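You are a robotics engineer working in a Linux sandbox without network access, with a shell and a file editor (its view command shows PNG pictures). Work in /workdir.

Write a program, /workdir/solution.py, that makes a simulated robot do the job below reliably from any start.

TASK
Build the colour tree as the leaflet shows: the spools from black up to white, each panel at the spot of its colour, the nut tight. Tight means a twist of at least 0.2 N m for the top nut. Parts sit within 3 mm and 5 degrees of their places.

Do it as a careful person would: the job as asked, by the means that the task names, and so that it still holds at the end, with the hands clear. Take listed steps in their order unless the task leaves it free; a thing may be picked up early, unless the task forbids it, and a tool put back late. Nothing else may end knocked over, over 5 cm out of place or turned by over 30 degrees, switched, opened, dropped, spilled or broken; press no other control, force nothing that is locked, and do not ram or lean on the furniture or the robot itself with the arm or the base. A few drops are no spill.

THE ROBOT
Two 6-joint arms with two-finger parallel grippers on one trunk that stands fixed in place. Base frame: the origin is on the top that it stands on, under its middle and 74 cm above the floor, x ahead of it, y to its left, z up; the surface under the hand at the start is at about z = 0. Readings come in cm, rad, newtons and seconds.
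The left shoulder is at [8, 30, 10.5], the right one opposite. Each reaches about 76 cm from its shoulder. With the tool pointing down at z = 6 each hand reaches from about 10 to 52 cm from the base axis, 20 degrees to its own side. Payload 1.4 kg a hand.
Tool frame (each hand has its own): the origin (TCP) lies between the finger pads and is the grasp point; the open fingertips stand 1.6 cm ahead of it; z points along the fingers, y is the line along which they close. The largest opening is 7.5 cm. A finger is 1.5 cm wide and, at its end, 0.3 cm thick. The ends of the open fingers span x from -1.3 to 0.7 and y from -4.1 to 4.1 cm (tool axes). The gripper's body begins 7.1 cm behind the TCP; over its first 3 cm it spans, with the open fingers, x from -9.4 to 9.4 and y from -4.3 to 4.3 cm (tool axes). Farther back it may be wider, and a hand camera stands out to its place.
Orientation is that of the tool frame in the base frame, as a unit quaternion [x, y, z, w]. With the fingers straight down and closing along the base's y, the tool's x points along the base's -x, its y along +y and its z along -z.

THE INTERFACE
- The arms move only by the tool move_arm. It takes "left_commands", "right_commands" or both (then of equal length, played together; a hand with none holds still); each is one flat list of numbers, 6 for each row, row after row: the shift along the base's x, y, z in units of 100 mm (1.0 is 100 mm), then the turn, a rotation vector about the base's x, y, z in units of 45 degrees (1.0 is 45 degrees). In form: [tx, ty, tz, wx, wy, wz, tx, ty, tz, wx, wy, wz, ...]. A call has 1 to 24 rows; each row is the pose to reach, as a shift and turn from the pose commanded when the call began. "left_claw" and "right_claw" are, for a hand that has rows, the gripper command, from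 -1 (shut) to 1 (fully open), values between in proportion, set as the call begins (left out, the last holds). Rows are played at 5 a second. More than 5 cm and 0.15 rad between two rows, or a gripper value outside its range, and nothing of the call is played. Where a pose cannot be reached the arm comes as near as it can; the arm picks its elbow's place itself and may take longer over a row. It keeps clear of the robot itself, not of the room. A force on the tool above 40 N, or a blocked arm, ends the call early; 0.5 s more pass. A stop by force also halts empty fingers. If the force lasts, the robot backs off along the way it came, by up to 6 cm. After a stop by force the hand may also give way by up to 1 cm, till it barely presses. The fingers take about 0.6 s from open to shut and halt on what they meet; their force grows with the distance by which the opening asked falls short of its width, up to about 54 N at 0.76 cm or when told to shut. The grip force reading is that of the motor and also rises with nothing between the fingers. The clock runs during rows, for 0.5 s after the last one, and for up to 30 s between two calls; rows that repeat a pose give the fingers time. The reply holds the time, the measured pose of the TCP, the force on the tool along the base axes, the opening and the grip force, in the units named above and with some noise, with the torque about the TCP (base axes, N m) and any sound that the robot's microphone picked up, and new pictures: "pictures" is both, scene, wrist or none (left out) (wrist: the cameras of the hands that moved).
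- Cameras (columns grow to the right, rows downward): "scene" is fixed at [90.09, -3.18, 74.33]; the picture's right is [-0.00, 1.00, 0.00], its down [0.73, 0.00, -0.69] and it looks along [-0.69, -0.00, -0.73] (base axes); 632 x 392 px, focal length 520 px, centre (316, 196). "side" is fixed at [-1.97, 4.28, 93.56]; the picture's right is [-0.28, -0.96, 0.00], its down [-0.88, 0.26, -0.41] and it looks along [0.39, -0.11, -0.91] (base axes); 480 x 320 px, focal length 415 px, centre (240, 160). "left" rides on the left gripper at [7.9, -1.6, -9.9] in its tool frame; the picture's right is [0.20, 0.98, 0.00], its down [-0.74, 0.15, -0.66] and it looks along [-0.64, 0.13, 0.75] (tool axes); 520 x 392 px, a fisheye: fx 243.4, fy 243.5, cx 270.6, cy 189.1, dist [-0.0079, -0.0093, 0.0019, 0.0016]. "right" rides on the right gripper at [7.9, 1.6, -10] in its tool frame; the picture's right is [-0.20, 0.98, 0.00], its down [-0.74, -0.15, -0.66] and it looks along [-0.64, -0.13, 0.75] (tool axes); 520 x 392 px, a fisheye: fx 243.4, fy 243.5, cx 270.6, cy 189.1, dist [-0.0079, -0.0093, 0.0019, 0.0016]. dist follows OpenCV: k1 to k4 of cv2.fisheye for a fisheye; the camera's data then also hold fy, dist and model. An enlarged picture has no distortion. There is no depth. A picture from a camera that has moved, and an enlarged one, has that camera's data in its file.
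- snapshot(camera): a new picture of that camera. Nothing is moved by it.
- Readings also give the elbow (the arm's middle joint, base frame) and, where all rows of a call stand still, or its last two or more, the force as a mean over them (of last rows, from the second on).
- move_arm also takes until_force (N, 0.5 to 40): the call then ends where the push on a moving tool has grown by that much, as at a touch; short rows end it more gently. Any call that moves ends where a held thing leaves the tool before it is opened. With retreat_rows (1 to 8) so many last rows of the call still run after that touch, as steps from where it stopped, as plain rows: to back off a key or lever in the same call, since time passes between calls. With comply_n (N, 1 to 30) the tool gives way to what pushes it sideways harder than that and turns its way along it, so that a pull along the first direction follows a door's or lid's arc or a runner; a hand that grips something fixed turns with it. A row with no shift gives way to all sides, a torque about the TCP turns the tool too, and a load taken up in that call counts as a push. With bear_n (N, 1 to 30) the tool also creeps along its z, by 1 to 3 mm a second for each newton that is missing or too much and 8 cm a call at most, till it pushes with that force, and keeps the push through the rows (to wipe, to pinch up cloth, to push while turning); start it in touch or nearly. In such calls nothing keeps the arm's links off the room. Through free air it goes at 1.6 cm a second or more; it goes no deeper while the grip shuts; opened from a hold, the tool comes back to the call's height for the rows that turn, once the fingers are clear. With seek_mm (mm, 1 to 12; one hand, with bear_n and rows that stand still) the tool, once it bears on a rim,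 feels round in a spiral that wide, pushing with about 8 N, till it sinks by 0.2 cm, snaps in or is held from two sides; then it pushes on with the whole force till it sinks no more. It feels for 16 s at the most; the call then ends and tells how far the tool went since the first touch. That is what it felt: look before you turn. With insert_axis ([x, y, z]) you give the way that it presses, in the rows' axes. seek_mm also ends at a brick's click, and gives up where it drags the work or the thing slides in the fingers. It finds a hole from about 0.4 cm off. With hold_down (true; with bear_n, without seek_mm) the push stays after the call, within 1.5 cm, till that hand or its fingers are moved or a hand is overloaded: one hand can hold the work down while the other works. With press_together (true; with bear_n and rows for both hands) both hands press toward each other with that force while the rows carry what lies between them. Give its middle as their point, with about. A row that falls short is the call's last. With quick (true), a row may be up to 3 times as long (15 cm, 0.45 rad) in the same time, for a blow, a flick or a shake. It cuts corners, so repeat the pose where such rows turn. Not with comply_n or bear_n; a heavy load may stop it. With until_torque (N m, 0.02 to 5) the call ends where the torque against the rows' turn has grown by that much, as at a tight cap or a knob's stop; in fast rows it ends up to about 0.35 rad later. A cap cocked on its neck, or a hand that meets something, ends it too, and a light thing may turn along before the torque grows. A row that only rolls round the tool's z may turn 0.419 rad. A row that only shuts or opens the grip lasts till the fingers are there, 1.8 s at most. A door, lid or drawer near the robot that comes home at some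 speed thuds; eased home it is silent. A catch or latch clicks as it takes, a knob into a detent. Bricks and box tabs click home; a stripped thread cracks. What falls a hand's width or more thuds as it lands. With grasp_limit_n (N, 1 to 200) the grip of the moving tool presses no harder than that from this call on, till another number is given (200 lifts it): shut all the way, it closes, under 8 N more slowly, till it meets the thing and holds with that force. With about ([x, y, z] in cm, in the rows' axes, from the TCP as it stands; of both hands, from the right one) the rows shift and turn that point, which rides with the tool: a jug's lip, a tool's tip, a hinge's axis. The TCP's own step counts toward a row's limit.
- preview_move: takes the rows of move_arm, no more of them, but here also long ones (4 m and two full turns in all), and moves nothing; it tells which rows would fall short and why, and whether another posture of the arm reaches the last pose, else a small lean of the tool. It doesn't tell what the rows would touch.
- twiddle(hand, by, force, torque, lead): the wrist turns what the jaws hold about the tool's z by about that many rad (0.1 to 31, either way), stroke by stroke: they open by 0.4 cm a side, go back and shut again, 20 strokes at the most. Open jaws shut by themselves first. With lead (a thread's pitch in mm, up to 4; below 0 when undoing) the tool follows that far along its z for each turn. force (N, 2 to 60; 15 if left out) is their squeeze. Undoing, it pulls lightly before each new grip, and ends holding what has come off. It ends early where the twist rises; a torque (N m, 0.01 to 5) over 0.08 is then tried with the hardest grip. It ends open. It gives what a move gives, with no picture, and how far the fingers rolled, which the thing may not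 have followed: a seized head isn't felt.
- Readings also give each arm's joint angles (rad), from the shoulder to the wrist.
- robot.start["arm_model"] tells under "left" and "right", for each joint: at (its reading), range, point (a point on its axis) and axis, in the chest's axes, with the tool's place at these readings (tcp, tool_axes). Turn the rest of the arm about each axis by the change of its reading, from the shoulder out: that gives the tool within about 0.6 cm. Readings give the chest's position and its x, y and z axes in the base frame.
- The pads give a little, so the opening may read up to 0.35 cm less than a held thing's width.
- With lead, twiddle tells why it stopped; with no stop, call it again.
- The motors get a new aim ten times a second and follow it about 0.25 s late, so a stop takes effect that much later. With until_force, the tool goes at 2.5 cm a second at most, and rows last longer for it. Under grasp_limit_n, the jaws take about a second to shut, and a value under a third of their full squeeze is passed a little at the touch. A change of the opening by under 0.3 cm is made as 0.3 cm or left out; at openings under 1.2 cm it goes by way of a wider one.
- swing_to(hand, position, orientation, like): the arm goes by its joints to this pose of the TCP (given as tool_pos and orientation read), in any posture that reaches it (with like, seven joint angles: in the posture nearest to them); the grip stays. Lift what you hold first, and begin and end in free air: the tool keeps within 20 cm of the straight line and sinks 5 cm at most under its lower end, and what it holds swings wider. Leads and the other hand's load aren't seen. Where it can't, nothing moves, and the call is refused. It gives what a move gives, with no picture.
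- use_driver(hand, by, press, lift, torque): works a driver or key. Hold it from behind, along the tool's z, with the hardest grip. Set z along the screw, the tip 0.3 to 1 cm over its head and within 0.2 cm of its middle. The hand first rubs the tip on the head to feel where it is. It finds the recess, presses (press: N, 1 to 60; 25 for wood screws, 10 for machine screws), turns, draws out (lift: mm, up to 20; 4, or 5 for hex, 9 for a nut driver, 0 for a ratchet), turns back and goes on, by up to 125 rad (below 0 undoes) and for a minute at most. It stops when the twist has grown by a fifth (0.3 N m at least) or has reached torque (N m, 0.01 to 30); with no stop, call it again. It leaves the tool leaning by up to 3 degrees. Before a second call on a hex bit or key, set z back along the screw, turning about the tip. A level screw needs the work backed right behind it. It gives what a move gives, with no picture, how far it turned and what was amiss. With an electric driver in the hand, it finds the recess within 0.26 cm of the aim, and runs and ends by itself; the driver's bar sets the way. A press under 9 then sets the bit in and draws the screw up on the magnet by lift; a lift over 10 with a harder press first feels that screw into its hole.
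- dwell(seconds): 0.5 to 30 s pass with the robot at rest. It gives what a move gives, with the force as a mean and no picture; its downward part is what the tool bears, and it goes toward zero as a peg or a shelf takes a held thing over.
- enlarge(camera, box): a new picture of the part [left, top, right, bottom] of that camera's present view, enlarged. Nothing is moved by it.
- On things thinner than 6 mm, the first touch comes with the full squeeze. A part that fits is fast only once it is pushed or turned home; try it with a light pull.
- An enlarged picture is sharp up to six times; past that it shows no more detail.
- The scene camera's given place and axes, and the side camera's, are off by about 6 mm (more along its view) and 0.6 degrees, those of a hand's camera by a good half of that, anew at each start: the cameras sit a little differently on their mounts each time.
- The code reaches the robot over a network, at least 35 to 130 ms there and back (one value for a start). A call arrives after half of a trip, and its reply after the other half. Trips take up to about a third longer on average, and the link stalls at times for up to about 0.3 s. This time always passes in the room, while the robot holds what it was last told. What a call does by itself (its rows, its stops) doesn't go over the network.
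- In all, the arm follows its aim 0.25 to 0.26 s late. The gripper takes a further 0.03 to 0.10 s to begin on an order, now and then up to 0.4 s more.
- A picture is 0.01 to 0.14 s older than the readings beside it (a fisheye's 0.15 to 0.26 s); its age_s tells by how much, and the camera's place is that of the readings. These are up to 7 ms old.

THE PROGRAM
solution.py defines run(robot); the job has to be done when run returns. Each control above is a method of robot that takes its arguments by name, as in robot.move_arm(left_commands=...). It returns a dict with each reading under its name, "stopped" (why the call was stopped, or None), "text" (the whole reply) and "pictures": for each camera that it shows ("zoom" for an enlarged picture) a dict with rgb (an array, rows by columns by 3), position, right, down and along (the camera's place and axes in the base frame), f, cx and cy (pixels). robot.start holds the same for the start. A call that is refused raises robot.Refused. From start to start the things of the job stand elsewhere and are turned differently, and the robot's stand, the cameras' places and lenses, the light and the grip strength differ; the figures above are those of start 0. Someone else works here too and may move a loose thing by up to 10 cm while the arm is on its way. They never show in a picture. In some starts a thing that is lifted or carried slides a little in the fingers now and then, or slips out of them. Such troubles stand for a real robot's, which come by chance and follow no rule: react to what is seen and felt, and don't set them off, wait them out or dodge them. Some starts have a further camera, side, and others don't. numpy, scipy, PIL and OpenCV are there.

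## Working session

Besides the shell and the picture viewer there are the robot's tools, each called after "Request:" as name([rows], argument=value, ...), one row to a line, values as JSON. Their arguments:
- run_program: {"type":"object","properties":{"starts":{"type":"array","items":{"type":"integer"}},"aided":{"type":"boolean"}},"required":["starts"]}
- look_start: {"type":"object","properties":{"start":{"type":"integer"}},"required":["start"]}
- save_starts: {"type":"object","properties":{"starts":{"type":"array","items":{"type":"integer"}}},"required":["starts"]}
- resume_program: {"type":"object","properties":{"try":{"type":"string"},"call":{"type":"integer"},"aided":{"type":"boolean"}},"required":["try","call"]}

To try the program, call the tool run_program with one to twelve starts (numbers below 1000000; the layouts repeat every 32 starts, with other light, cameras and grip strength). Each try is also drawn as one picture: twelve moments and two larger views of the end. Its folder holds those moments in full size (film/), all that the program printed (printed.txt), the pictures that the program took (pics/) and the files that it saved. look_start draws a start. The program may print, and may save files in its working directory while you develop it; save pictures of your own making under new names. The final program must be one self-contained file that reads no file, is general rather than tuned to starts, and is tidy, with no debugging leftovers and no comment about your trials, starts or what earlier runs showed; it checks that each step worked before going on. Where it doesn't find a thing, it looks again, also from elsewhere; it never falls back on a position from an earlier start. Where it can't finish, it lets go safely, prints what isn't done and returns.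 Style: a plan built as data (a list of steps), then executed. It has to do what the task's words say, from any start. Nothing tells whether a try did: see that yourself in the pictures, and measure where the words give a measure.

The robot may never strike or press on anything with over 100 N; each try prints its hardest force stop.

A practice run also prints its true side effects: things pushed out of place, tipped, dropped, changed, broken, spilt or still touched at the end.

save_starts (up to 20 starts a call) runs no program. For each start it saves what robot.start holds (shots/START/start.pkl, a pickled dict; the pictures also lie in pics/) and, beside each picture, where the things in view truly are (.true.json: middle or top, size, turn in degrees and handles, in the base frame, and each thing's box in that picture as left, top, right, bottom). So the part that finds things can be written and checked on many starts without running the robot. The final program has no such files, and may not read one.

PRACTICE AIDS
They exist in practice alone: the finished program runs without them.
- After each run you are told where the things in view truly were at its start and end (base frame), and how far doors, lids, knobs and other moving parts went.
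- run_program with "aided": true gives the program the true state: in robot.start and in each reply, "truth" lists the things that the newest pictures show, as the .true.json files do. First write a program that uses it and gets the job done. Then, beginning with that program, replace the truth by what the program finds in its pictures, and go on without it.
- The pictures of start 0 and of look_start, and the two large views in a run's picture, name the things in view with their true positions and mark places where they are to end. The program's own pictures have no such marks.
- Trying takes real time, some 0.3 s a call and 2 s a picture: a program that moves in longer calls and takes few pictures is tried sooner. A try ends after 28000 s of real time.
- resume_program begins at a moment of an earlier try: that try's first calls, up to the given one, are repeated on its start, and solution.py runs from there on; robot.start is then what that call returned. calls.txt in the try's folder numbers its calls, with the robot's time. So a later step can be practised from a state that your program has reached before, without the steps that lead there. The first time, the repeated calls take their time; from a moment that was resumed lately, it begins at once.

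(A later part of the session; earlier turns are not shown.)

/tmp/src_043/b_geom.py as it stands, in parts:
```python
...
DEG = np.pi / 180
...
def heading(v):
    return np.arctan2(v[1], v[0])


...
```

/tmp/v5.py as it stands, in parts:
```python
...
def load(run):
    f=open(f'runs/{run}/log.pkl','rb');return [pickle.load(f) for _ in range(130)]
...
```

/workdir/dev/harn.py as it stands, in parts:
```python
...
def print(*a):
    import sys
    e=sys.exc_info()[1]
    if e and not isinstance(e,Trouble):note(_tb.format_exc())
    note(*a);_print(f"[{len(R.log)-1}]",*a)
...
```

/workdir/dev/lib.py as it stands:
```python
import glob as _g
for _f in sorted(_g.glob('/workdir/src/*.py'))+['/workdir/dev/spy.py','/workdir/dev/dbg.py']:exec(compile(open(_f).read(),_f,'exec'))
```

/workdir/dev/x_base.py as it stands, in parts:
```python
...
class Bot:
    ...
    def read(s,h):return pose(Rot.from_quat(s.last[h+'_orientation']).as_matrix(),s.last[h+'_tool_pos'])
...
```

```bash
cd /workdir; export OMP_NUM_THREADS=1 OPENBLAS_NUM_THREADS=1; cat > dev/m61.py <<'E'
exec(open('/workdir/dev/lib.py').read())
run=sys.argv[1];a,b=map(int,sys.argv[2:4])
log=load(run)
for i,(n,k,r) in enumerate(log):
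    if not isinstance(r,dict) or not a<=i<=b or n in('snapshot','enlarge','mark'):continue
    nut=[(t['yaw'],t['centre'][2]) for t in r.get('truth') or [] if t['name']=='top nut']
    side='left' if 'left_commands' in k or k.get('hand')=='left' else 'right'
    R=Rotation.from_quat(r[side+'_orientation']).as_matrix()
    print(i,n,len(k.get(side+'_commands',[]))//6,{x:v for x,v in k.items() if 'commands' not in x},'yaw %.1f'%(heading(R[:,1])/DEG),'w',r[side+'_gripper_width'],r[side+'_gripper_force'],'F',r[side+'_contact_force'],'M',r[side+'_torque'],nut,(r['stopped'] or '')[:20])
E
python3 dev/m61.py 042_start175 1100 1145; ls runs | sed -n '/^02[2-8]/p'; cat dev/e12.py | head -70
```

```text
1100 move_arm 2 {'left_claw': -1.0, 'grasp_limit_n': 35} yaw 122.9 w 2.52 34.4 F [-1.4, 3.2, -0.3] M [-0.26, 0.03, -0.09] [(-121.0, 16.3)] 
1101 move_arm 17 {'until_torque': 0.3} yaw 28.6 w 2.52 34.0 F [-0.8, -0.7, 1.0] M [-0.1, 0.24, 0.07] [(145.0, 16.3)] 
1102 move_arm 2 {'left_claw': 0.33333333333333326} yaw 27.5 w 5.02 0.0 F [-0.5, -0.3, -1.9] M [-0.01, 0.0, 0.03] [(145.0, 16.3)] 
1103 move_arm 17 {} yaw 122.5 w 5.02 0.1 F [1.0, 0.6, 0.8] M [-0.08, -0.04, -0.04] [(145.0, 16.3)] 
1104 move_arm 2 {'left_claw': -1.0, 'grasp_limit_n': 35} yaw 122.4 w 2.52 33.7 F [1.4, 1.5, 0.7] M [-0.05, -0.03, -0.05] [(149.0, 16.3)] 
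1105 move_arm 17 {'until_torque': 0.3} yaw 28.4 w 2.52 33.1 F [-1.6, -1.4, -0.3] M [0.09, 0.2, 0.07] [(54.0, 16.3)] 
1106 move_arm 2 {'left_claw': 0.33333333333333326} yaw 27.7 w 5.02 0.1 F [0.1, -0.6, 1.3] M [0.04, 0.03, 0.04] [(54.0, 16.3)] 
1112 move_arm 17 {} yaw 122.3 w 5.02 0.1 F [-0.6, 1.5, -2.0] M [0.0, -0.02, -0.04] [(54.0, 16.3)] 
1113 move_arm 2 {'left_claw': -1.0, 'grasp_limit_n': 35} yaw 122.8 w 2.52 33.7 F [0.2, 0.1, 0.4] M [0.07, 0.02, -0.07] [(59.0, 16.3)] 
1114 move_arm 17 {'until_torque': 0.3} yaw 28.7 w 2.52 33.5 F [0.0, -1.3, 0.0] M [-0.12, 0.29, 0.06] [(-36.0, 16.2)] 
1115 move_arm 2 {'left_claw': 0.33333333333333326} yaw 27.5 w 5.02 0.0 F [0.4, -0.6, 0.5] M [0.04, -0.01, 0.03] [(-36.0, 16.2)] 
1116 move_arm 17 {} yaw 122.2 w 5.02 0.0 F [0.2, 1.5, -1.8] M [-0.04, 0.0, -0.06] [(-36.0, 16.2)] 
1117 move_arm 2 {'left_claw': -1.0, 'grasp_limit_n': 35} yaw 122.7 w 2.52 34.7 F [1.0, -0.5, 0.0] M [0.01, 0.01, -0.01] [(-31.0, 16.2)] 
1118 move_arm 17 {'until_torque': 0.3} yaw 28.6 w 2.52 34.4 F [-1.4, -0.5, -0.1] M [-0.12, 0.29, 0.06] [(-125.0, 16.2)] 
1119 move_arm 2 {'left_claw': 0.33333333333333326} yaw 27.5 w 5.02 0.1 F [-0.3, -1.1, -1.1] M [0.05, 0.0, 0.01] [(-125.0, 16.2)] 
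1120 move_arm 17 {} yaw 122.3 w 5.02 0.1 F [-0.5, 0.8, -0.3] M [0.01, 0.0, -0.03] [(-125.0, 16.2)] 
1121 move_arm 2 {'left_claw': -1.0, 'grasp_limit_n': 35} yaw 122.6 w 2.52 33.3 F [-0.9, 2.7, -0.2] M [-0.21, 0.06, -0.06] [(-122.0, 16.2)] 
1122 move_arm 17 {'until_torque': 0.3} yaw 28.9 w 2.52 32.9 F [-1.3, -0.5, 0.6] M [-0.04, 0.21, 0.28] [(145.0, 16.2)] 
1123 move_arm 2 {'left_claw': 0.33333333333333326} yaw 27.3 w 5.02 0.0 F [-1.2, -1.3, -1.8] M [0.02, -0.01, 0.04] [(145.0, 16.2)] 
1124 move_arm 17 {} yaw 122.4 w 5.02 0.2 F [-0.9, 1.2, -2.1] M [-0.03, 0.01, -0.03] [(145.0, 16.2)] 
1125 move_arm 2 {'left_claw': -1.0, 'grasp_limit_n': 35} yaw 122.5 w 2.56 34.7 F [-2.2, 1.9, 0.4] M [-0.15, -0.18, -0.18] [(145.0, 16.2)] 
1126 move_arm 17 {'until_torque': 0.3} yaw 108.6 w 2.52 33.2 F [-1.4, 2.2, -0.5] M [-0.05, -0.01, -0.43] [(134.0, 16.2)] stopped in row 4 (le
1127 move_arm 2 {'left_claw': 0.33333333333333326} yaw 110.8 w 5.02 0.2 F [-1.6, 2.5, -2.0] M [-0.01, -0.02, -0.03] [(134.0, 16.2)] 
1133 move_arm 4 {} yaw 125.1 w 5.02 0.0 F [-1.1, 1.5, -2.4] M [-0.03, 0.0, -0.01] [(134.0, 16.2)] 
1134 move_arm 2 {'left_claw': -1.0, 'grasp_limit_n': 35} yaw 125.5 w 2.68 31.7 F [1.1, -0.2, 2.2] M [-0.1, 0.0, -0.09] [(134.0, 16.2)] 
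1135 move_arm 17 {'until_torque': 0.3} yaw 107.3 w 2.52 32.7 F [-1.5, 1.2, 0.2] M [-0.01, -0.04, -0.19] [(133.0, 16.2)] stopped in row 5 (le
1136 move_arm 2 {'left_claw': 0.33333333333333326} yaw 108.2 w 5.02 0.0 F [-0.9, 1.5, -1.5] M [-0.01, -0.02, -0.03] [(133.0, 16.2)] 
1142 move_arm 7 {} yaw 108.2 w 5.02 0.0 F [0.2, 0.9, -0.9] M [-0.03, 0.01, -0.06] [(133.0, 16.2)] 
1143 move_arm 24 {} yaw 67.3 w 5.02 0.0 F [-0.9, 0.1, -0.1] M [-0.02, -0.02, -0.02] [(133.0, 16.2)] 
1144 move_arm 2 {} yaw 67.3 w 5.02 0.0 F [0.0, 0.4, 0.8] M [-0.02, -0.03, 0.01] [(133.0, 16.2)] 
022_start32
023_start32
024_start32
025_start32
026_start32
027_start32
028_start33
028_start40
def tr(tag,arm):
    rd=arm.scene.readings;t=R.truth['top nut'];f=R.truth['colour tree foot']
    note(tag,'nut',t['centre'],t['yaw'],t['tilt'],'foot',f['centre'][:2],f['yaw'],f['tilt'],'F',rd[arm.name+'_contact_force'],'M',rd[arm.name+'_torque'],'w',arm.width(),'rel',(inv(arm.scene.lying['foot'])@arm.tool()@GRIP[0])[:3,3])
GRIP=[None]
def main(r):
    sc=restore(r,'/workdir/runs/023_start32/state_nut_held.pkl');arm=sc.arms[1];foot=sc.lying['foot'];n='nut'
    hold=inv(arm.grip);yaws=np.radians(np.arange(0,360,4));Y4=pose(R=np.array([rz(a) for a in yaws]))
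    q=posture(arm.base(),np.array([shifted(foot@Y4@hold,z*Z) for z in(18,15.4)]));ok=arm.room(q).min(0)>.1
    mid=heading([np.cos(yaws[ok]).sum(),np.sin(yaws[ok]).sum()]);half=min(ok.sum()*2-2,50)*DEG;print('half',half/DEG)
    def place(a,z):return foot@pose(z*Z,rz(mid+a))
    tip=at(foot,(ROD_TOP+.5)*Z+1.2*BEVELS)
    arm.go(place(half,ROD_TOP+1.8)@hold);watch(arm,tip,sc.fixed)
    steer(arm,place(half,ROD_TOP+HOVER),.06,tip,sc.fixed);GRIP[0]=arm.grip;tr('hover',arm)
    for k in range(3):
        arm.slide(arm.aim,[-.1,-.2,-.3,-.3]);watch(arm,tip,sc.fixed);GRIP[0]=arm.grip;tr('down',arm)
    sc.mid,sc.half=mid,half;dump(sc,'on_tip')
```

Request:
run_program(starts=[24,25,26,27,28,29,30,31])

```text
start 24: the program ran to its end; ended at 1784 s after 1410 calls; force stops 0; side effects: none; picture: runs/044_start24/film.png
truly, at the start (base frame, cm): colour tree foot middle [40.1, 14.6, 8.2], turned 65.0 degrees; black spool middle [27.0, -4.4, 1.2], turned 13.0 degrees; dark grey spool middle [23.0, 20.9, 1.2], turned -152.0 degrees; middle grey spool middle [17.3, -13.3, 1.2], turned 157.0 degrees; light grey spool middle [17.1, 7.8, 1.2], turned -93.0 degrees; white spool middle [14.5, 27.9, 1.2], turned -71.0 degrees; red colour panel middle [41.6, -6.6, 7.4], turned 55.0 degrees; orange colour panel middle [44.3, 40.3, 7.4], turned -13.0 degrees; yellow colour panel middle [46.6, -10.2, 7.4], turned 55.0 degrees; green colour panel middle [36.5, -3.0, 7.4], turned 55.0 degrees; blue colour panel middle [42.9, 34.2, 7.4], turned -13.0 degrees; purple colour panel middle [45.7, 46.3, 7.4], turned -13.0 degrees; top disc middle [27.4, 42.6, 0.4], turned -101.0 degrees; top nut middle [30.9, -25.2, 0.9], turned 97.0 degrees; slotted stand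 middle [41.0, -7.8, 1.1], turned 55.0 degrees; slotted stand middle [43.0, 40.4, 1.1], turned -13.0 degrees
truly, at the end (base frame, cm): colour tree foot middle [40.1, 14.6, 8.2], turned 65.0 degrees; black spool middle [40.1, 14.7, 3.8], turned -43.0 degrees; dark grey spool middle [40.1, 14.7, 6.2], turned -93.0 degrees; middle grey spool middle [40.1, 14.7, 8.6], turned -129.0 degrees; light grey spool middle [40.1, 14.7, 11.0], turned -19.0 degrees; white spool middle [40.2, 14.7, 13.3], turned 125.0 degrees; red colour panel middle [42.5, 20.0, 7.8], turned 66.0 degrees; orange colour panel middle [36.7, 19.4, 7.8], turned 126.0 degrees; yellow colour panel middle [34.3, 14.0, 7.8], turned -174.0 degrees; green colour panel middle [37.7, 9.2, 7.8], turned -114.0 degrees; blue colour panel middle [43.5, 9.8, 7.8], turned -54.0 degrees; purple colour panel middle [46.0, 15.2, 7.8], turned 6.0 degrees; top disc middle [40.1, 14.6, 14.9], turned -121.0 degrees; top nut middle [40.1, 14.6, 16.2], turned 168.0 degrees; slotted stand middle [43.1, 40.4, 1.1], turned -13.0 degrees; flat brush middle [27.2, -75.6, 17.1], turned 97.0 degrees
The colour tree is built.

start 25: the program ran to its end; ended at 3202 s after 2472 calls; force stops 0; side effects: none; picture: runs/044_start25/film.png
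truly, at the start (base frame, cm): colour tree foot middle [39.6, 9.5, 8.2], turned -63.0 degrees; black spool middle [15.2, -10.2, 1.2], turned 87.0 degrees; dark grey spool middle [12.5, 10.3, 1.2], turned 40.0 degrees; middle grey spool middle [7.9, -10.9, 1.2], turned 69.0 degrees; light grey spool middle [21.0, -3.4, 1.2], turned 17.0 degrees; white spool middle [13.6, 21.5, 1.2], turned 104.0 degrees; red colour panel middle [39.5, -12.9, 7.4], turned 31.0 degrees; orange colour panel middle [38.5, 33.6, 7.4], turned -47.0 degrees; yellow colour panel middle [42.7, -18.2, 7.4], turned 31.0 degrees; green colour panel middle [36.3, -7.5, 7.4], turned 31.0 degrees; blue colour panel middle [33.9, 29.4, 7.4], turned -47.0 degrees; purple colour panel middle [43.0, 37.9, 7.4], turned -47.0 degrees; top disc middle [22.8, 6.3, 0.4], turned 89.0 degrees; top nut middle [21.6, -27.9, 0.9], turned -122.0 degrees; slotted stand middle [37.4, 34.4, 1.1], turned -47.0 degrees; slotted stand middle [38.5, -13.7, 1.1], turned 31.0 degrees
truly, at the end (base frame, cm): colour tree foot middle [39.6, 9.5, 8.2], turned -63.0 degrees; black spool middle [39.7, 9.6, 3.8], turned 155.0 degrees; dark grey spool middle [39.7, 9.6, 6.2], turned -31.0 degrees; middle grey spool middle [39.7, 9.6, 8.6], turned -30.0 degrees; light grey spool middle [39.6, 9.5, 11.0], turned 36.0 degrees; white spool middle [39.6, 9.5, 13.3], turned -5.0 degrees; red colour panel middle [42.3, 4.3, 7.8], turned -63.0 degrees; orange colour panel middle [45.5, 9.3, 7.8], turned -2.0 degrees; yellow colour panel middle [42.9, 14.5, 7.8], turned 57.0 degrees; green colour panel middle [36.9, 14.7, 7.8], turned 118.0 degrees; blue colour panel middle [33.8, 9.8, 7.8], turned 177.0 degrees; purple colour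 panel middle [36.5, 4.6, 7.8], turned -123.0 degrees; top disc middle [39.7, 9.6, 14.9], turned 104.0 degrees; top nut middle [39.6, 9.5, 16.2], turned -44.0 degrees; slotted stand middle [37.6, 34.5, 1.1], turned -47.0 degrees; flat brush middle [27.2, -75.6, 17.1], turned 97.0 degrees
Trouble with "put the white spool on the rod": the cameras do not see it where it should be
Trouble with "put the white spool on the rod": it does not go in
Trouble with "put the white spool on the rod": the cameras do not see it where it should be
Trouble with "put the white spool on the rod": the cameras do not see it where it should be
Trouble with "put the white spool on the rod": it is not where it was
Trouble with "put the yellow panel in its slot": it is not where it was
Trouble with "put the yellow panel in its slot": it is not where it was
The colour tree is built.

start 26: the program ran to its end; ended at 2040 s after 1556 calls; force stops 0; side effects: none; picture: runs/044_start26/film.png
truly, at the start (base frame, cm): colour tree foot middle [43.1, 12.9, 8.2], turned 173.0 degrees; black spool middle [17.1, -0.9, 1.2], turned -110.0 degrees; dark grey spool middle [29.0, 22.3, 1.2], turned 108.0 degrees; middle grey spool middle [24.1, -4.3, 1.2], turned -19.0 degrees; light grey spool middle [24.5, 2.1, 1.2], turned 86.0 degrees; white spool middle [17.0, 29.8, 1.2], turned -103.0 degrees; red colour panel middle [41.9, -7.9, 7.4], turned 22.0 degrees; orange colour panel middle [43.3, 38.8, 7.4], turned -31.0 degrees; yellow colour panel middle [44.2, -13.6, 7.4], turned 22.0 degrees; green colour panel middle [39.6, -2.1, 7.4], turned 22.0 degrees; blue colour panel middle [40.1, 33.4, 7.4], turned -31.0 degrees; purple colour panel middle [46.4, 44.1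, 7.4], turned -31.0 degrees; top disc middle [28.3, 30.3, 0.4], turned -159.0 degrees; top nut middle [8.2, -11.2, 0.9], turned -91.0 degrees; slotted stand middle [42.1, 39.2, 1.1], turned -31.0 degrees; slotted stand middle [40.8, -8.6, 1.1], turned 22.0 degrees
truly, at the end (base frame, cm): colour tree foot middle [43.1, 12.9, 8.2], turned 173.0 degrees; black spool middle [43.2, 12.9, 3.8], turned -73.0 degrees; dark grey spool middle [43.2, 12.8, 6.2], turned 155.0 degrees; middle grey spool middle [43.2, 12.9, 8.6], turned 38.0 degrees; light grey spool middle [43.2, 12.8, 11.0], turned 47.0 degrees; white spool middle [43.2, 12.9, 13.4], turned -19.0 degrees; red colour panel middle [37.3, 13.6, 7.8], turned 173.0 degrees; orange colour panel middle [39.6, 8.2, 7.8], turned -127.0 degrees; yellow colour panel middle [45.7, 7.6, 7.8], turned -67.0 degrees; green colour panel middle [39.6, -2.1, 7.4], turned 23.0 degrees; blue colour panel middle [24.4, -12.6, 0.3], turned -23.0 degrees; purple colour panel middle [40.9, 18.3, 7.8], turned 113.0 degrees; top disc middle [28.3, 30.3, 0.4], turned -159.0 degrees; top nut middle [8.2, -11.2, 0.9], turned -91.0 degrees; flat brush middle [27.2, -75.6, 17.1], turned 97.0 degrees; slotted stand middle [42.3, 39.3, 1.1], turned -30.0 degrees
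Trouble with "put the blue panel in its slot": there is no way to hand it over
Trouble with "put the blue panel in its slot": there is no way to hand it over
Trouble with "put the blue panel in its slot": there is no way to hand it over
Trouble with "put the blue panel in its slot": there is no way to hand it over
Trouble with "put the blue panel in its slot": there is no way to hand it over
Trouble with "put the blue panel in its slot": the left arm was stopped in row 16 (left hand): the held thing left the tool; the commanded pose is now the measured one
Trouble with "put the blue panel in its slot": something is in the way of the left hand
Trouble with "put the blue panel in its slot": there is no way to hand it over
Trouble with "put the blue panel in its slot": there is no way to hand it over
Not done: put the blue panel in its slot; put the green panel in its slot; put the disc on the rod; screw the nut on tight; see that the red panel still stands upright; see that the orange panel still stands upright; see that the yellow panel still stands upright; see that the green panel still stands upright; see that the blue panel still stands upright; see that the purple panel still stands upright; clear the hands

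start 27: the program ran to its end; ended at 1573 s after 1253 calls; force stops 0; side effects: none; picture: runs/044_start27/film.png
truly, at the start (base frame, cm): colour tree foot middle [37.7, 4.4, 8.2], turned -153.0 degrees; black spool middle [27.9, -23.4, 1.2], turned 32.0 degrees; dark grey spool middle [28.2, 26.2, 1.2], turned -104.0 degrees; middle grey spool middle [27.3, -35.3, 1.2], turned 108.0 degrees; light grey spool middle [17.6, -5.2, 1.2], turned 76.0 degrees; white spool middle [16.6, 11.3, 1.2], turned 1.0 degrees; red colour panel middle [44.7, -19.7, 7.4], turned 18.0 degrees; orange colour panel middle [42.6, 27.0, 7.4], turned -17.0 degrees; yellow colour panel middle [46.8, -26.2, 7.3], turned 18.0 degrees; green colour panel middle [42.7, -13.8, 7.4], turned 18.0 degrees; blue colour panel middle [40.8, 21.0, 7.4], turned -17.0 degrees; purple colour panel middle [44.4, 32.9, 7.4], turned -17.0 degrees; top disc middle [24.6, 34.5, 0.4], turned 72.0 degrees; top nut middle [31.0, -29.8, 0.9], turned -6.0 degrees; slotted stand middle [41.4, 27.1, 1.1], turned -17.0 degrees; slotted stand middle [43.6, -20.3, 1.1], turned 18.0 degrees
truly, at the end (base frame, cm): colour tree foot middle [37.7, 4.4, 8.2], turned -153.0 degrees; black spool middle [37.7, 4.3, 3.8], turned 114.0 degrees; dark grey spool middle [37.7, 4.3, 6.2], turned 150.0 degrees; middle grey spool middle [37.7, 4.4, 8.6], turned 97.0 degrees; light grey spool middle [37.7, 4.4, 11.0], turned 137.0 degrees; white spool middle [37.7, 4.4, 13.3], turned -60.0 degrees; red colour panel middle [32.5, 1.8, 7.8], turned -154.0 degrees; orange colour panel middle [37.4, -1.5, 7.8], turned -93.0 degrees; yellow colour panel middle [42.6, 1.2, 7.8], turned -34.0 degrees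; green colour panel middle [43.0, 7.0, 7.8], turned 26.0 degrees; blue colour panel middle [38.1, 10.3, 7.8], turned 87.0 degrees; purple colour panel middle [32.8, 7.6, 7.8], turned 146.0 degrees; top disc middle [37.7, 4.3, 14.9], turned -46.0 degrees; top nut middle [37.7, 4.4, 16.2], turned 151.0 degrees; slotted stand middle [41.5, 27.1, 1.1], turned -16.0 degrees
The colour tree is built.

start 28: the program ran to its end; ended at 1501 s after 1278 calls; force stops 0; side effects: none; picture: runs/044_start28/film.png
truly, at the start (base frame, cm): colour tree foot middle [34.7, 8.3, 8.2], turned 108.0 degrees; black spool middle [21.2, -12.5, 1.2], turned -76.0 degrees; dark grey spool middle [18.1, 20.5, 1.2], turned -96.0 degrees; middle grey spool middle [12.5, -12.7, 1.2], turned -128.0 degrees; light grey spool middle [10.1, 8.4, 1.2], turned 112.0 degrees; white spool middle [16.6, 27.3, 1.2], turned -2.0 degrees; red colour panel middle [39.0, -13.6, 7.4], turned 40.0 degrees; orange colour panel middle [39.1, 29.7, 7.4], turned -15.0 degrees; yellow colour panel middle [42.9, -18.4, 7.4], turned 40.0 degrees; green colour panel middle [35.0, -8.9, 7.4], turned 40.0 degrees; blue colour panel middle [37.4, 23.7, 7.4], turned -15.0 degrees; purple colour panel middle [40.7, 35.7, 7.4], turned -15.0 degrees; top disc middle [0.9, 12.9, 0.4], turned -31.0 degrees; top nut middle [23.8, -24.3, 0.9], turned -96.0 degrees; slotted stand middle [37.8, 29.8, 1.1], turned -15.0 degrees; slotted stand middle [38.1, -14.6, 1.1], turned 40.0 degrees
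truly, at the end (base frame, cm): colour tree foot middle [34.7, 8.3, 8.2], turned 108.0 degrees; black spool middle [34.7, 8.4, 3.8], turned -25.0 degrees; dark grey spool middle [34.7, 8.4, 6.2], turned -151.0 degrees; middle grey spool middle [34.7, 8.4, 8.6], turned -23.0 degrees; light grey spool middle [34.7, 8.3, 11.0], turned 38.0 degrees; white spool middle [34.8, 8.4, 13.3], turned -74.0 degrees; red colour panel middle [32.9, 13.9, 7.8], turned 108.0 degrees; orange colour panel middle [29.0, 9.6, 7.8], turned 168.0 degrees; yellow colour panel middle [30.7, 4.0, 7.8], turned -132.0 degrees; green colour panel middle [36.5, 2.8, 7.8], turned -72.0 degrees; blue colour panel middle [40.4, 7.1, 7.8], turned -12.0 degrees; purple colour panel middle [38.6, 12.7, 7.8], turned 48.0 degrees; top disc middle [34.8, 8.4, 14.9], turned -147.0 degrees; top nut middle [34.7, 8.3, 16.2], turned -26.0 degrees; slotted stand middle [38.0, 29.8, 1.1], turned -15.0 degrees
The colour tree is built.

start 29: the program ran to its end; ended at 1459 s after 1227 calls; force stops 0; side effects: none; picture: runs/044_start29/film.png
truly, at the start (base frame, cm): colour tree foot middle [35.8, -6.6, 8.2], turned -42.0 degrees; black spool middle [12.9, -21.1, 1.2], turned 4.0 degrees; dark grey spool middle [20.2, 9.2, 1.2], turned 17.0 degrees; middle grey spool middle [21.1, -30.4, 1.2], turned 62.0 degrees; light grey spool middle [14.0, -10.1, 1.2], turned 15.0 degrees; white spool middle [31.2, 9.9, 1.2], turned -143.0 degrees; red colour panel middle [41.4, -34.2, 7.3], turned 49.0 degrees; orange colour panel middle [43.6, 15.8, 7.4], turned -19.0 degrees; yellow colour panel middle [46.3, -38.4, 7.4], turned 49.0 degrees; green colour panel middle [36.9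, -30.3, 7.4], turned 49.0 degrees; blue colour panel middle [41.6, 10.0, 7.4], turned -19.0 degrees; purple colour panel middle [45.7, 21.7, 7.4], turned -19.0 degrees; top disc middle [21.3, 16.9, 0.4], turned 106.0 degrees; top nut middle [28.8, -48.2, 0.9], turned 172.0 degrees; slotted stand middle [40.9, -35.4, 1.1], turned 49.0 degrees; slotted stand middle [42.4, 16.0, 1.1], turned -19.0 degrees
truly, at the end (base frame, cm): colour tree foot middle [35.8, -6.6, 8.2], turned -42.0 degrees; black spool middle [35.8, -6.5, 3.8], turned 60.0 degrees; dark grey spool middle [35.8, -6.5, 6.2], turned -22.0 degrees; middle grey spool middle [35.8, -6.5, 8.6], turned 33.0 degrees; light grey spool middle [35.8, -6.5, 11.0], turned 96.0 degrees; white spool middle [35.8, -6.6, 13.3], turned 143.0 degrees; red colour panel middle [40.1, -10.5, 7.8], turned -42.0 degrees; orange colour panel middle [41.4, -4.8, 7.8], turned 18.0 degrees; yellow colour panel middle [37.0, -0.8, 7.8], turned 77.0 degrees; green colour panel middle [31.4, -2.7, 7.8], turned 138.0 degrees; blue colour panel middle [30.2, -8.4, 7.8], turned -162.0 degrees; purple colour panel middle [34.6, -12.3, 7.8], turned -102.0 degrees; top disc middle [35.8, -6.6, 14.9], turned 63.0 degrees; top nut middle [35.8, -6.6, 16.2], turned -128.0 degrees; slotted stand middle [41.0, -35.5, 1.1], turned 49.0 degrees
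The colour tree is built.

start 30: the program ran to its end; ended at 1669 s after 1374 calls; force stops 0; side effects: none; picture: runs/044_start30/film.png
truly, at the start (base frame, cm): colour tree foot middle [39.9, -27.6, 8.2], turned 159.0 degrees; black spool middle [12.6, -40.7, 1.2], turned 148.0 degrees; dark grey spool middle [16.2, -25.6, 1.2], turned -131.0 degrees; middle grey spool middle [21.6, -50.7, 1.2], turned -104.0 degrees; light grey spool middle [22.4, -21.1, 1.2], turned -131.0 degrees; white spool middle [21.1, -5.1, 1.2], turned -41.0 degrees; red colour panel middle [42.8, -50.3, 7.4], turned 1.0 degrees; orange colour panel middle [44.6, 0.3, 7.4], turned 11.0 degrees; yellow colour panel middle [42.9, -56.5, 7.4], turned 1.0 degrees; green colour panel middle [42.7, -43.9, 7.3], turned 1.0 degrees; blue colour panel middle [45.8, -5.8, 7.4], turned 11.0 degrees; purple colour panel middle [43.4, 6.4, 7.4], turned 11.0 degrees; top disc middle [12.8, -6.5, 0.4], turned 89.0 degrees; top nut middle [27.3, -53.6, 0.9], turned -75.0 degrees; slotted stand middle [41.6, -50.6, 1.1], turned 1.0 degrees; slotted stand middle [43.4, -0.1, 1.1], turned 11.0 degrees
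truly, at the end (base frame, cm): colour tree foot middle [39.9, -27.6, 8.2], turned 159.0 degrees; black spool middle [39.9, -27.6, 3.8], turned -96.0 degrees; dark grey spool middle [39.9, -27.6, 6.2], turned 48.0 degrees; middle grey spool middle [39.9, -27.6, 8.6], turned -135.0 degrees; light grey spool middle [39.9, -27.6, 11.0], turned 110.0 degrees; white spool middle [39.9, -27.6, 13.3], turned -44.0 degrees; red colour panel middle [34.4, -25.6, 7.8], turned 160.0 degrees; orange colour panel middle [35.4, -31.3, 7.8], turned -141.0 degrees; yellow colour panel middle [40.9, -33.4, 7.8], turned -80.0 degrees; green colour panel middle [45.5, -29.7, 7.8], turned -21.0 degrees; blue colour panel middle [44.6, -24.0, 7.8], turned 39.0 degrees; purple colour panel middle [39.0, -21.8, 7.8], turned 99.0 degrees; top disc middle [39.9, -27.6, 14.9], turned -17.0 degrees; top nut middle [39.9, -27.6, 16.2], turned -31.0 degrees; slotted stand middle [41.6, -50.6, 1.1], turned 1.0 degrees
Trouble with "put the white spool on the rod": the fingers did not get hold of it
The colour tree is built.

start 31: the program ran to its end; ended at 2156 s after 1787 calls; force stops 0; side effects: none; picture: runs/044_start31/film.png
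truly, at the start (base frame, cm): colour tree foot middle [39.9, 19.0, 8.2], turned -173.0 degrees; black spool middle [27.2, 5.5, 1.2], turned -110.0 degrees; dark grey spool middle [27.1, 33.4, 1.2], turned 34.0 degrees; middle grey spool middle [26.5, -3.6, 1.2], turned -86.0 degrees; light grey spool middle [20.7, 25.0, 1.2], turned 0.0 degrees; white spool middle [27.8, 50.4, 1.2], turned 132.0 degrees; red colour panel middle [43.1, -5.2, 7.4], turned 30.0 degrees; orange colour panel middle [41.2, 44.4, 7.4], turned -10.0 degrees; yellow colour panel middle [46.2, -10.6, 7.4], turned 30.0 degrees; green colour panel middle [40.0, 0.2, 7.4], turned 30.0 degrees; blue colour panel middle [40.2, 38.3, 7.4], turned -10.0 degrees; purple colour panel middle [42.2, 50.5, 7.4], turned -10.0 degrees; top disc middle [19.5, 60.0, 0.4], turned -138.0 degrees; top nut middle [8.8, -4.1, 0.9], turned -158.0 degrees; slotted stand middle [39.9, 44.4, 1.1], turned -10.0 degrees; leaflet middle [63.2, 19.7, 13.3], turned -90.0 degrees
truly, at the end (base frame, cm): colour tree foot middle [39.9, 19.0, 8.2], turned -173.0 degrees; black spool middle [39.9, 19.0, 3.8], turned -153.0 degrees; dark grey spool middle [40.0, 19.0, 6.2], turned 72.0 degrees; middle grey spool middle [40.0, 19.0, 8.6], turned -129.0 degrees; light grey spool middle [39.9, 19.0, 11.0], turned 77.0 degrees; white spool middle [39.8, 19.1, 13.3], turned 112.0 degrees; red colour panel middle [34.1, 18.3, 7.8], turned -173.0 degrees; orange colour panel middle [37.7, 13.6, 7.8], turned -113.0 degrees; yellow colour panel middle [43.5, 14.4, 7.8], turned -52.0 degrees; green colour panel middle [45.7, 19.8, 7.8], turned 8.0 degrees; blue colour panel middle [42.2, 24.5, 7.8], turned 68.0 degrees; purple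 colour panel middle [36.4, 23.7, 7.8], turned 127.0 degrees; top disc middle [39.9, 19.1, 14.9], turned 169.0 degrees; top nut middle [39.9, 19.0, 16.2], turned 26.0 degrees; flat brush middle [27.2, -65.6, 17.1], turned 97.0 degrees; flat brush middle [26.2, -66.1, 16.8], turned 98.0 degrees
Trouble with "put the green panel in its slot": it does not go in
The colour tree is built.
```

```bash
cd /workdir
cp solution.py /workdir/dev/solution_043.py; grep -vn "enlarge\|snapshot" runs/044_start26/calls.txt | tail -5; head -5 runs/044_start26/calls.txt; cat runs/044_start26/pics/$(ls runs/044_start26/pics | grep left.json | tail -1)
```

```text
1552:1552 2028.7 s move_arm
1553:1553 2029.9 s move_arm
1554:1554 2032.1 s move_arm
1555:1555 2037.6 s move_arm
1556:1556 2039.6 s move_arm
1 2.6 s move_arm
2 5.2 s move_arm
3 7.8 s move_arm
4 10.3 s move_arm
5 10.4 s snapshot
{"position": [16.99, 31.73, 29.12], "right": [-0.5386, 0.8374, -0.0937], "down": [0.2918, 0.2897, 0.9115], "along": [0.7904, 0.4635, -0.4004], "f": 243.4, "cx": 270.6, "cy": 189.1, "fy": 243.5, "dist": [-0.0079, -0.0093, 0.0019, 0.0016], "model": "fisheye", "age_s": 0.22}
```

View /workdir/runs/044_start26/film.png

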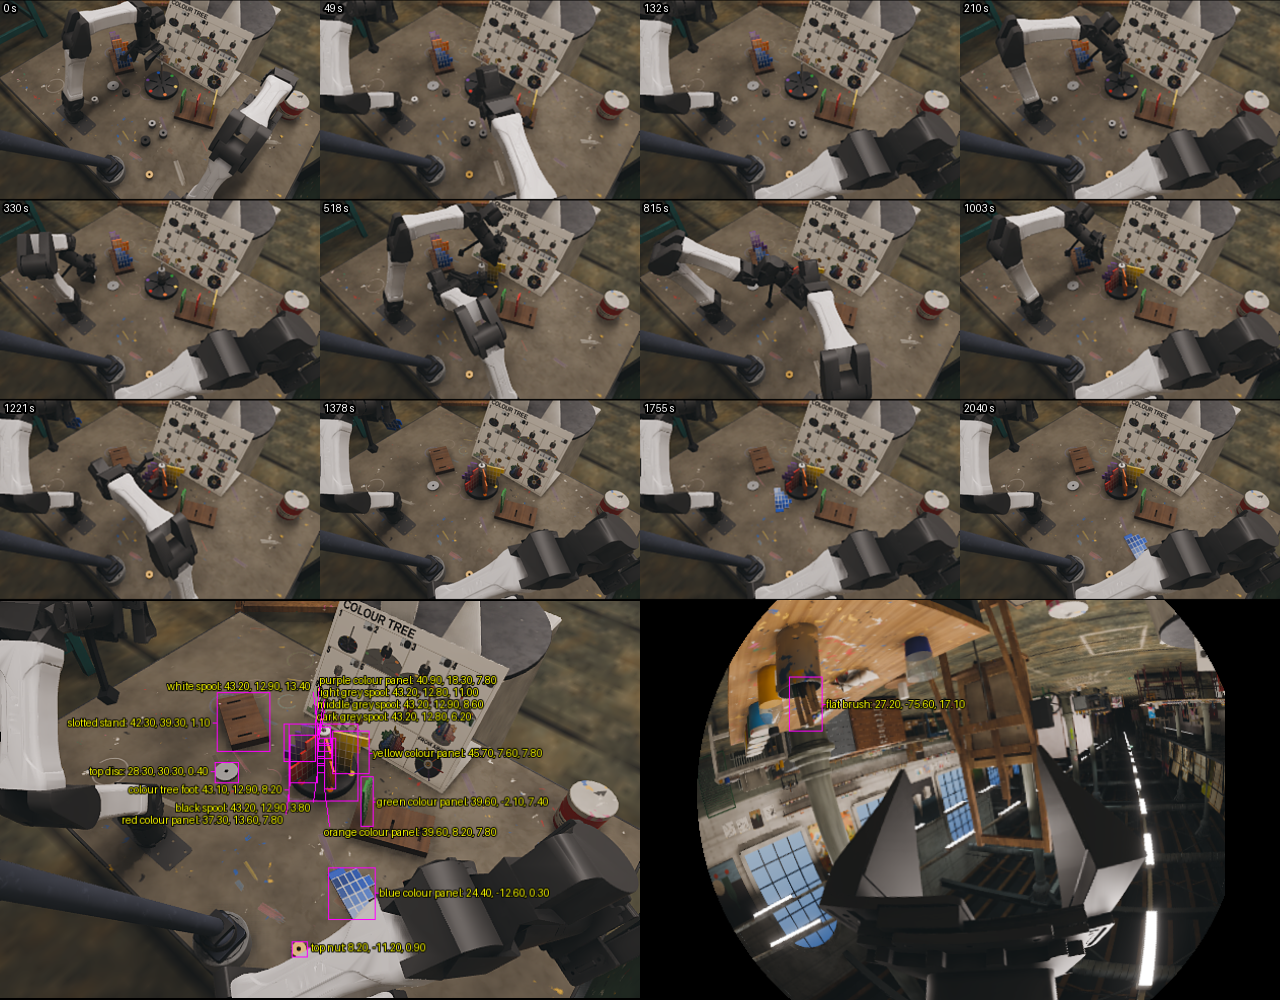

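Request:
save_starts(starts=[16,18,19,20,21,22,23,24,25,26,27,28,29,30,31,49])

```text
shots/16: start.pkl, pics/000_scene.true.json, pics/000_right.true.json, pics/000_left.true.json, pics/000_side.true.json
shots/18: start.pkl, pics/000_scene.true.json, pics/000_right.true.json, pics/000_left.true.json, pics/000_side.true.json
shots/19: start.pkl, pics/000_scene.true.json, pics/000_right.true.json, pics/000_left.true.json, pics/000_side.true.json
shots/20: start.pkl, pics/000_scene.true.json, pics/000_right.true.json, pics/000_left.true.json, pics/000_side.true.json
shots/21: start.pkl, pics/000_scene.true.json, pics/000_right.true.json, pics/000_left.true.json, pics/000_side.true.json
shots/22: start.pkl, pics/000_scene.true.json, pics/000_right.true.json, pics/000_left.true.json, pics/000_side.true.json
shots/23: start.pkl, pics/000_scene.true.json, pics/000_right.true.json, pics/000_left.true.json, pics/000_side.true.json
shots/24: start.pkl, pics/000_scene.true.json, pics/000_right.true.json, pics/000_left.true.json, pics/000_side.true.json
shots/25: start.pkl, pics/000_scene.true.json, pics/000_right.true.json, pics/000_left.true.json, pics/000_side.true.json
shots/26: start.pkl, pics/000_scene.true.json, pics/000_right.true.json, pics/000_left.true.json, pics/000_side.true.json
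shots/27: start.pkl, pics/000_scene.true.json, pics/000_right.true.json, pics/000_left.true.json, pics/000_side.true.json
shots/28: start.pkl, pics/000_scene.true.json, pics/000_right.true.json, pics/000_left.true.json, pics/000_side.true.json
shots/29: start.pkl, pics/000_scene.true.json, pics/000_right.true.json, pics/000_left.true.json, pics/000_side.true.json
shots/30: start.pkl, pics/000_scene.true.json, pics/000_right.true.json, pics/000_left.true.json, pics/000_side.true.json
shots/31: start.pkl, pics/000_scene.true.json, pics/000_right.true.json, pics/000_left.true.json, pics/000_side.true.json
shots/49: start.pkl, pics/000_scene.true.json, pics/000_right.true.json, pics/000_left.true.json, pics/000_side.true.json
```

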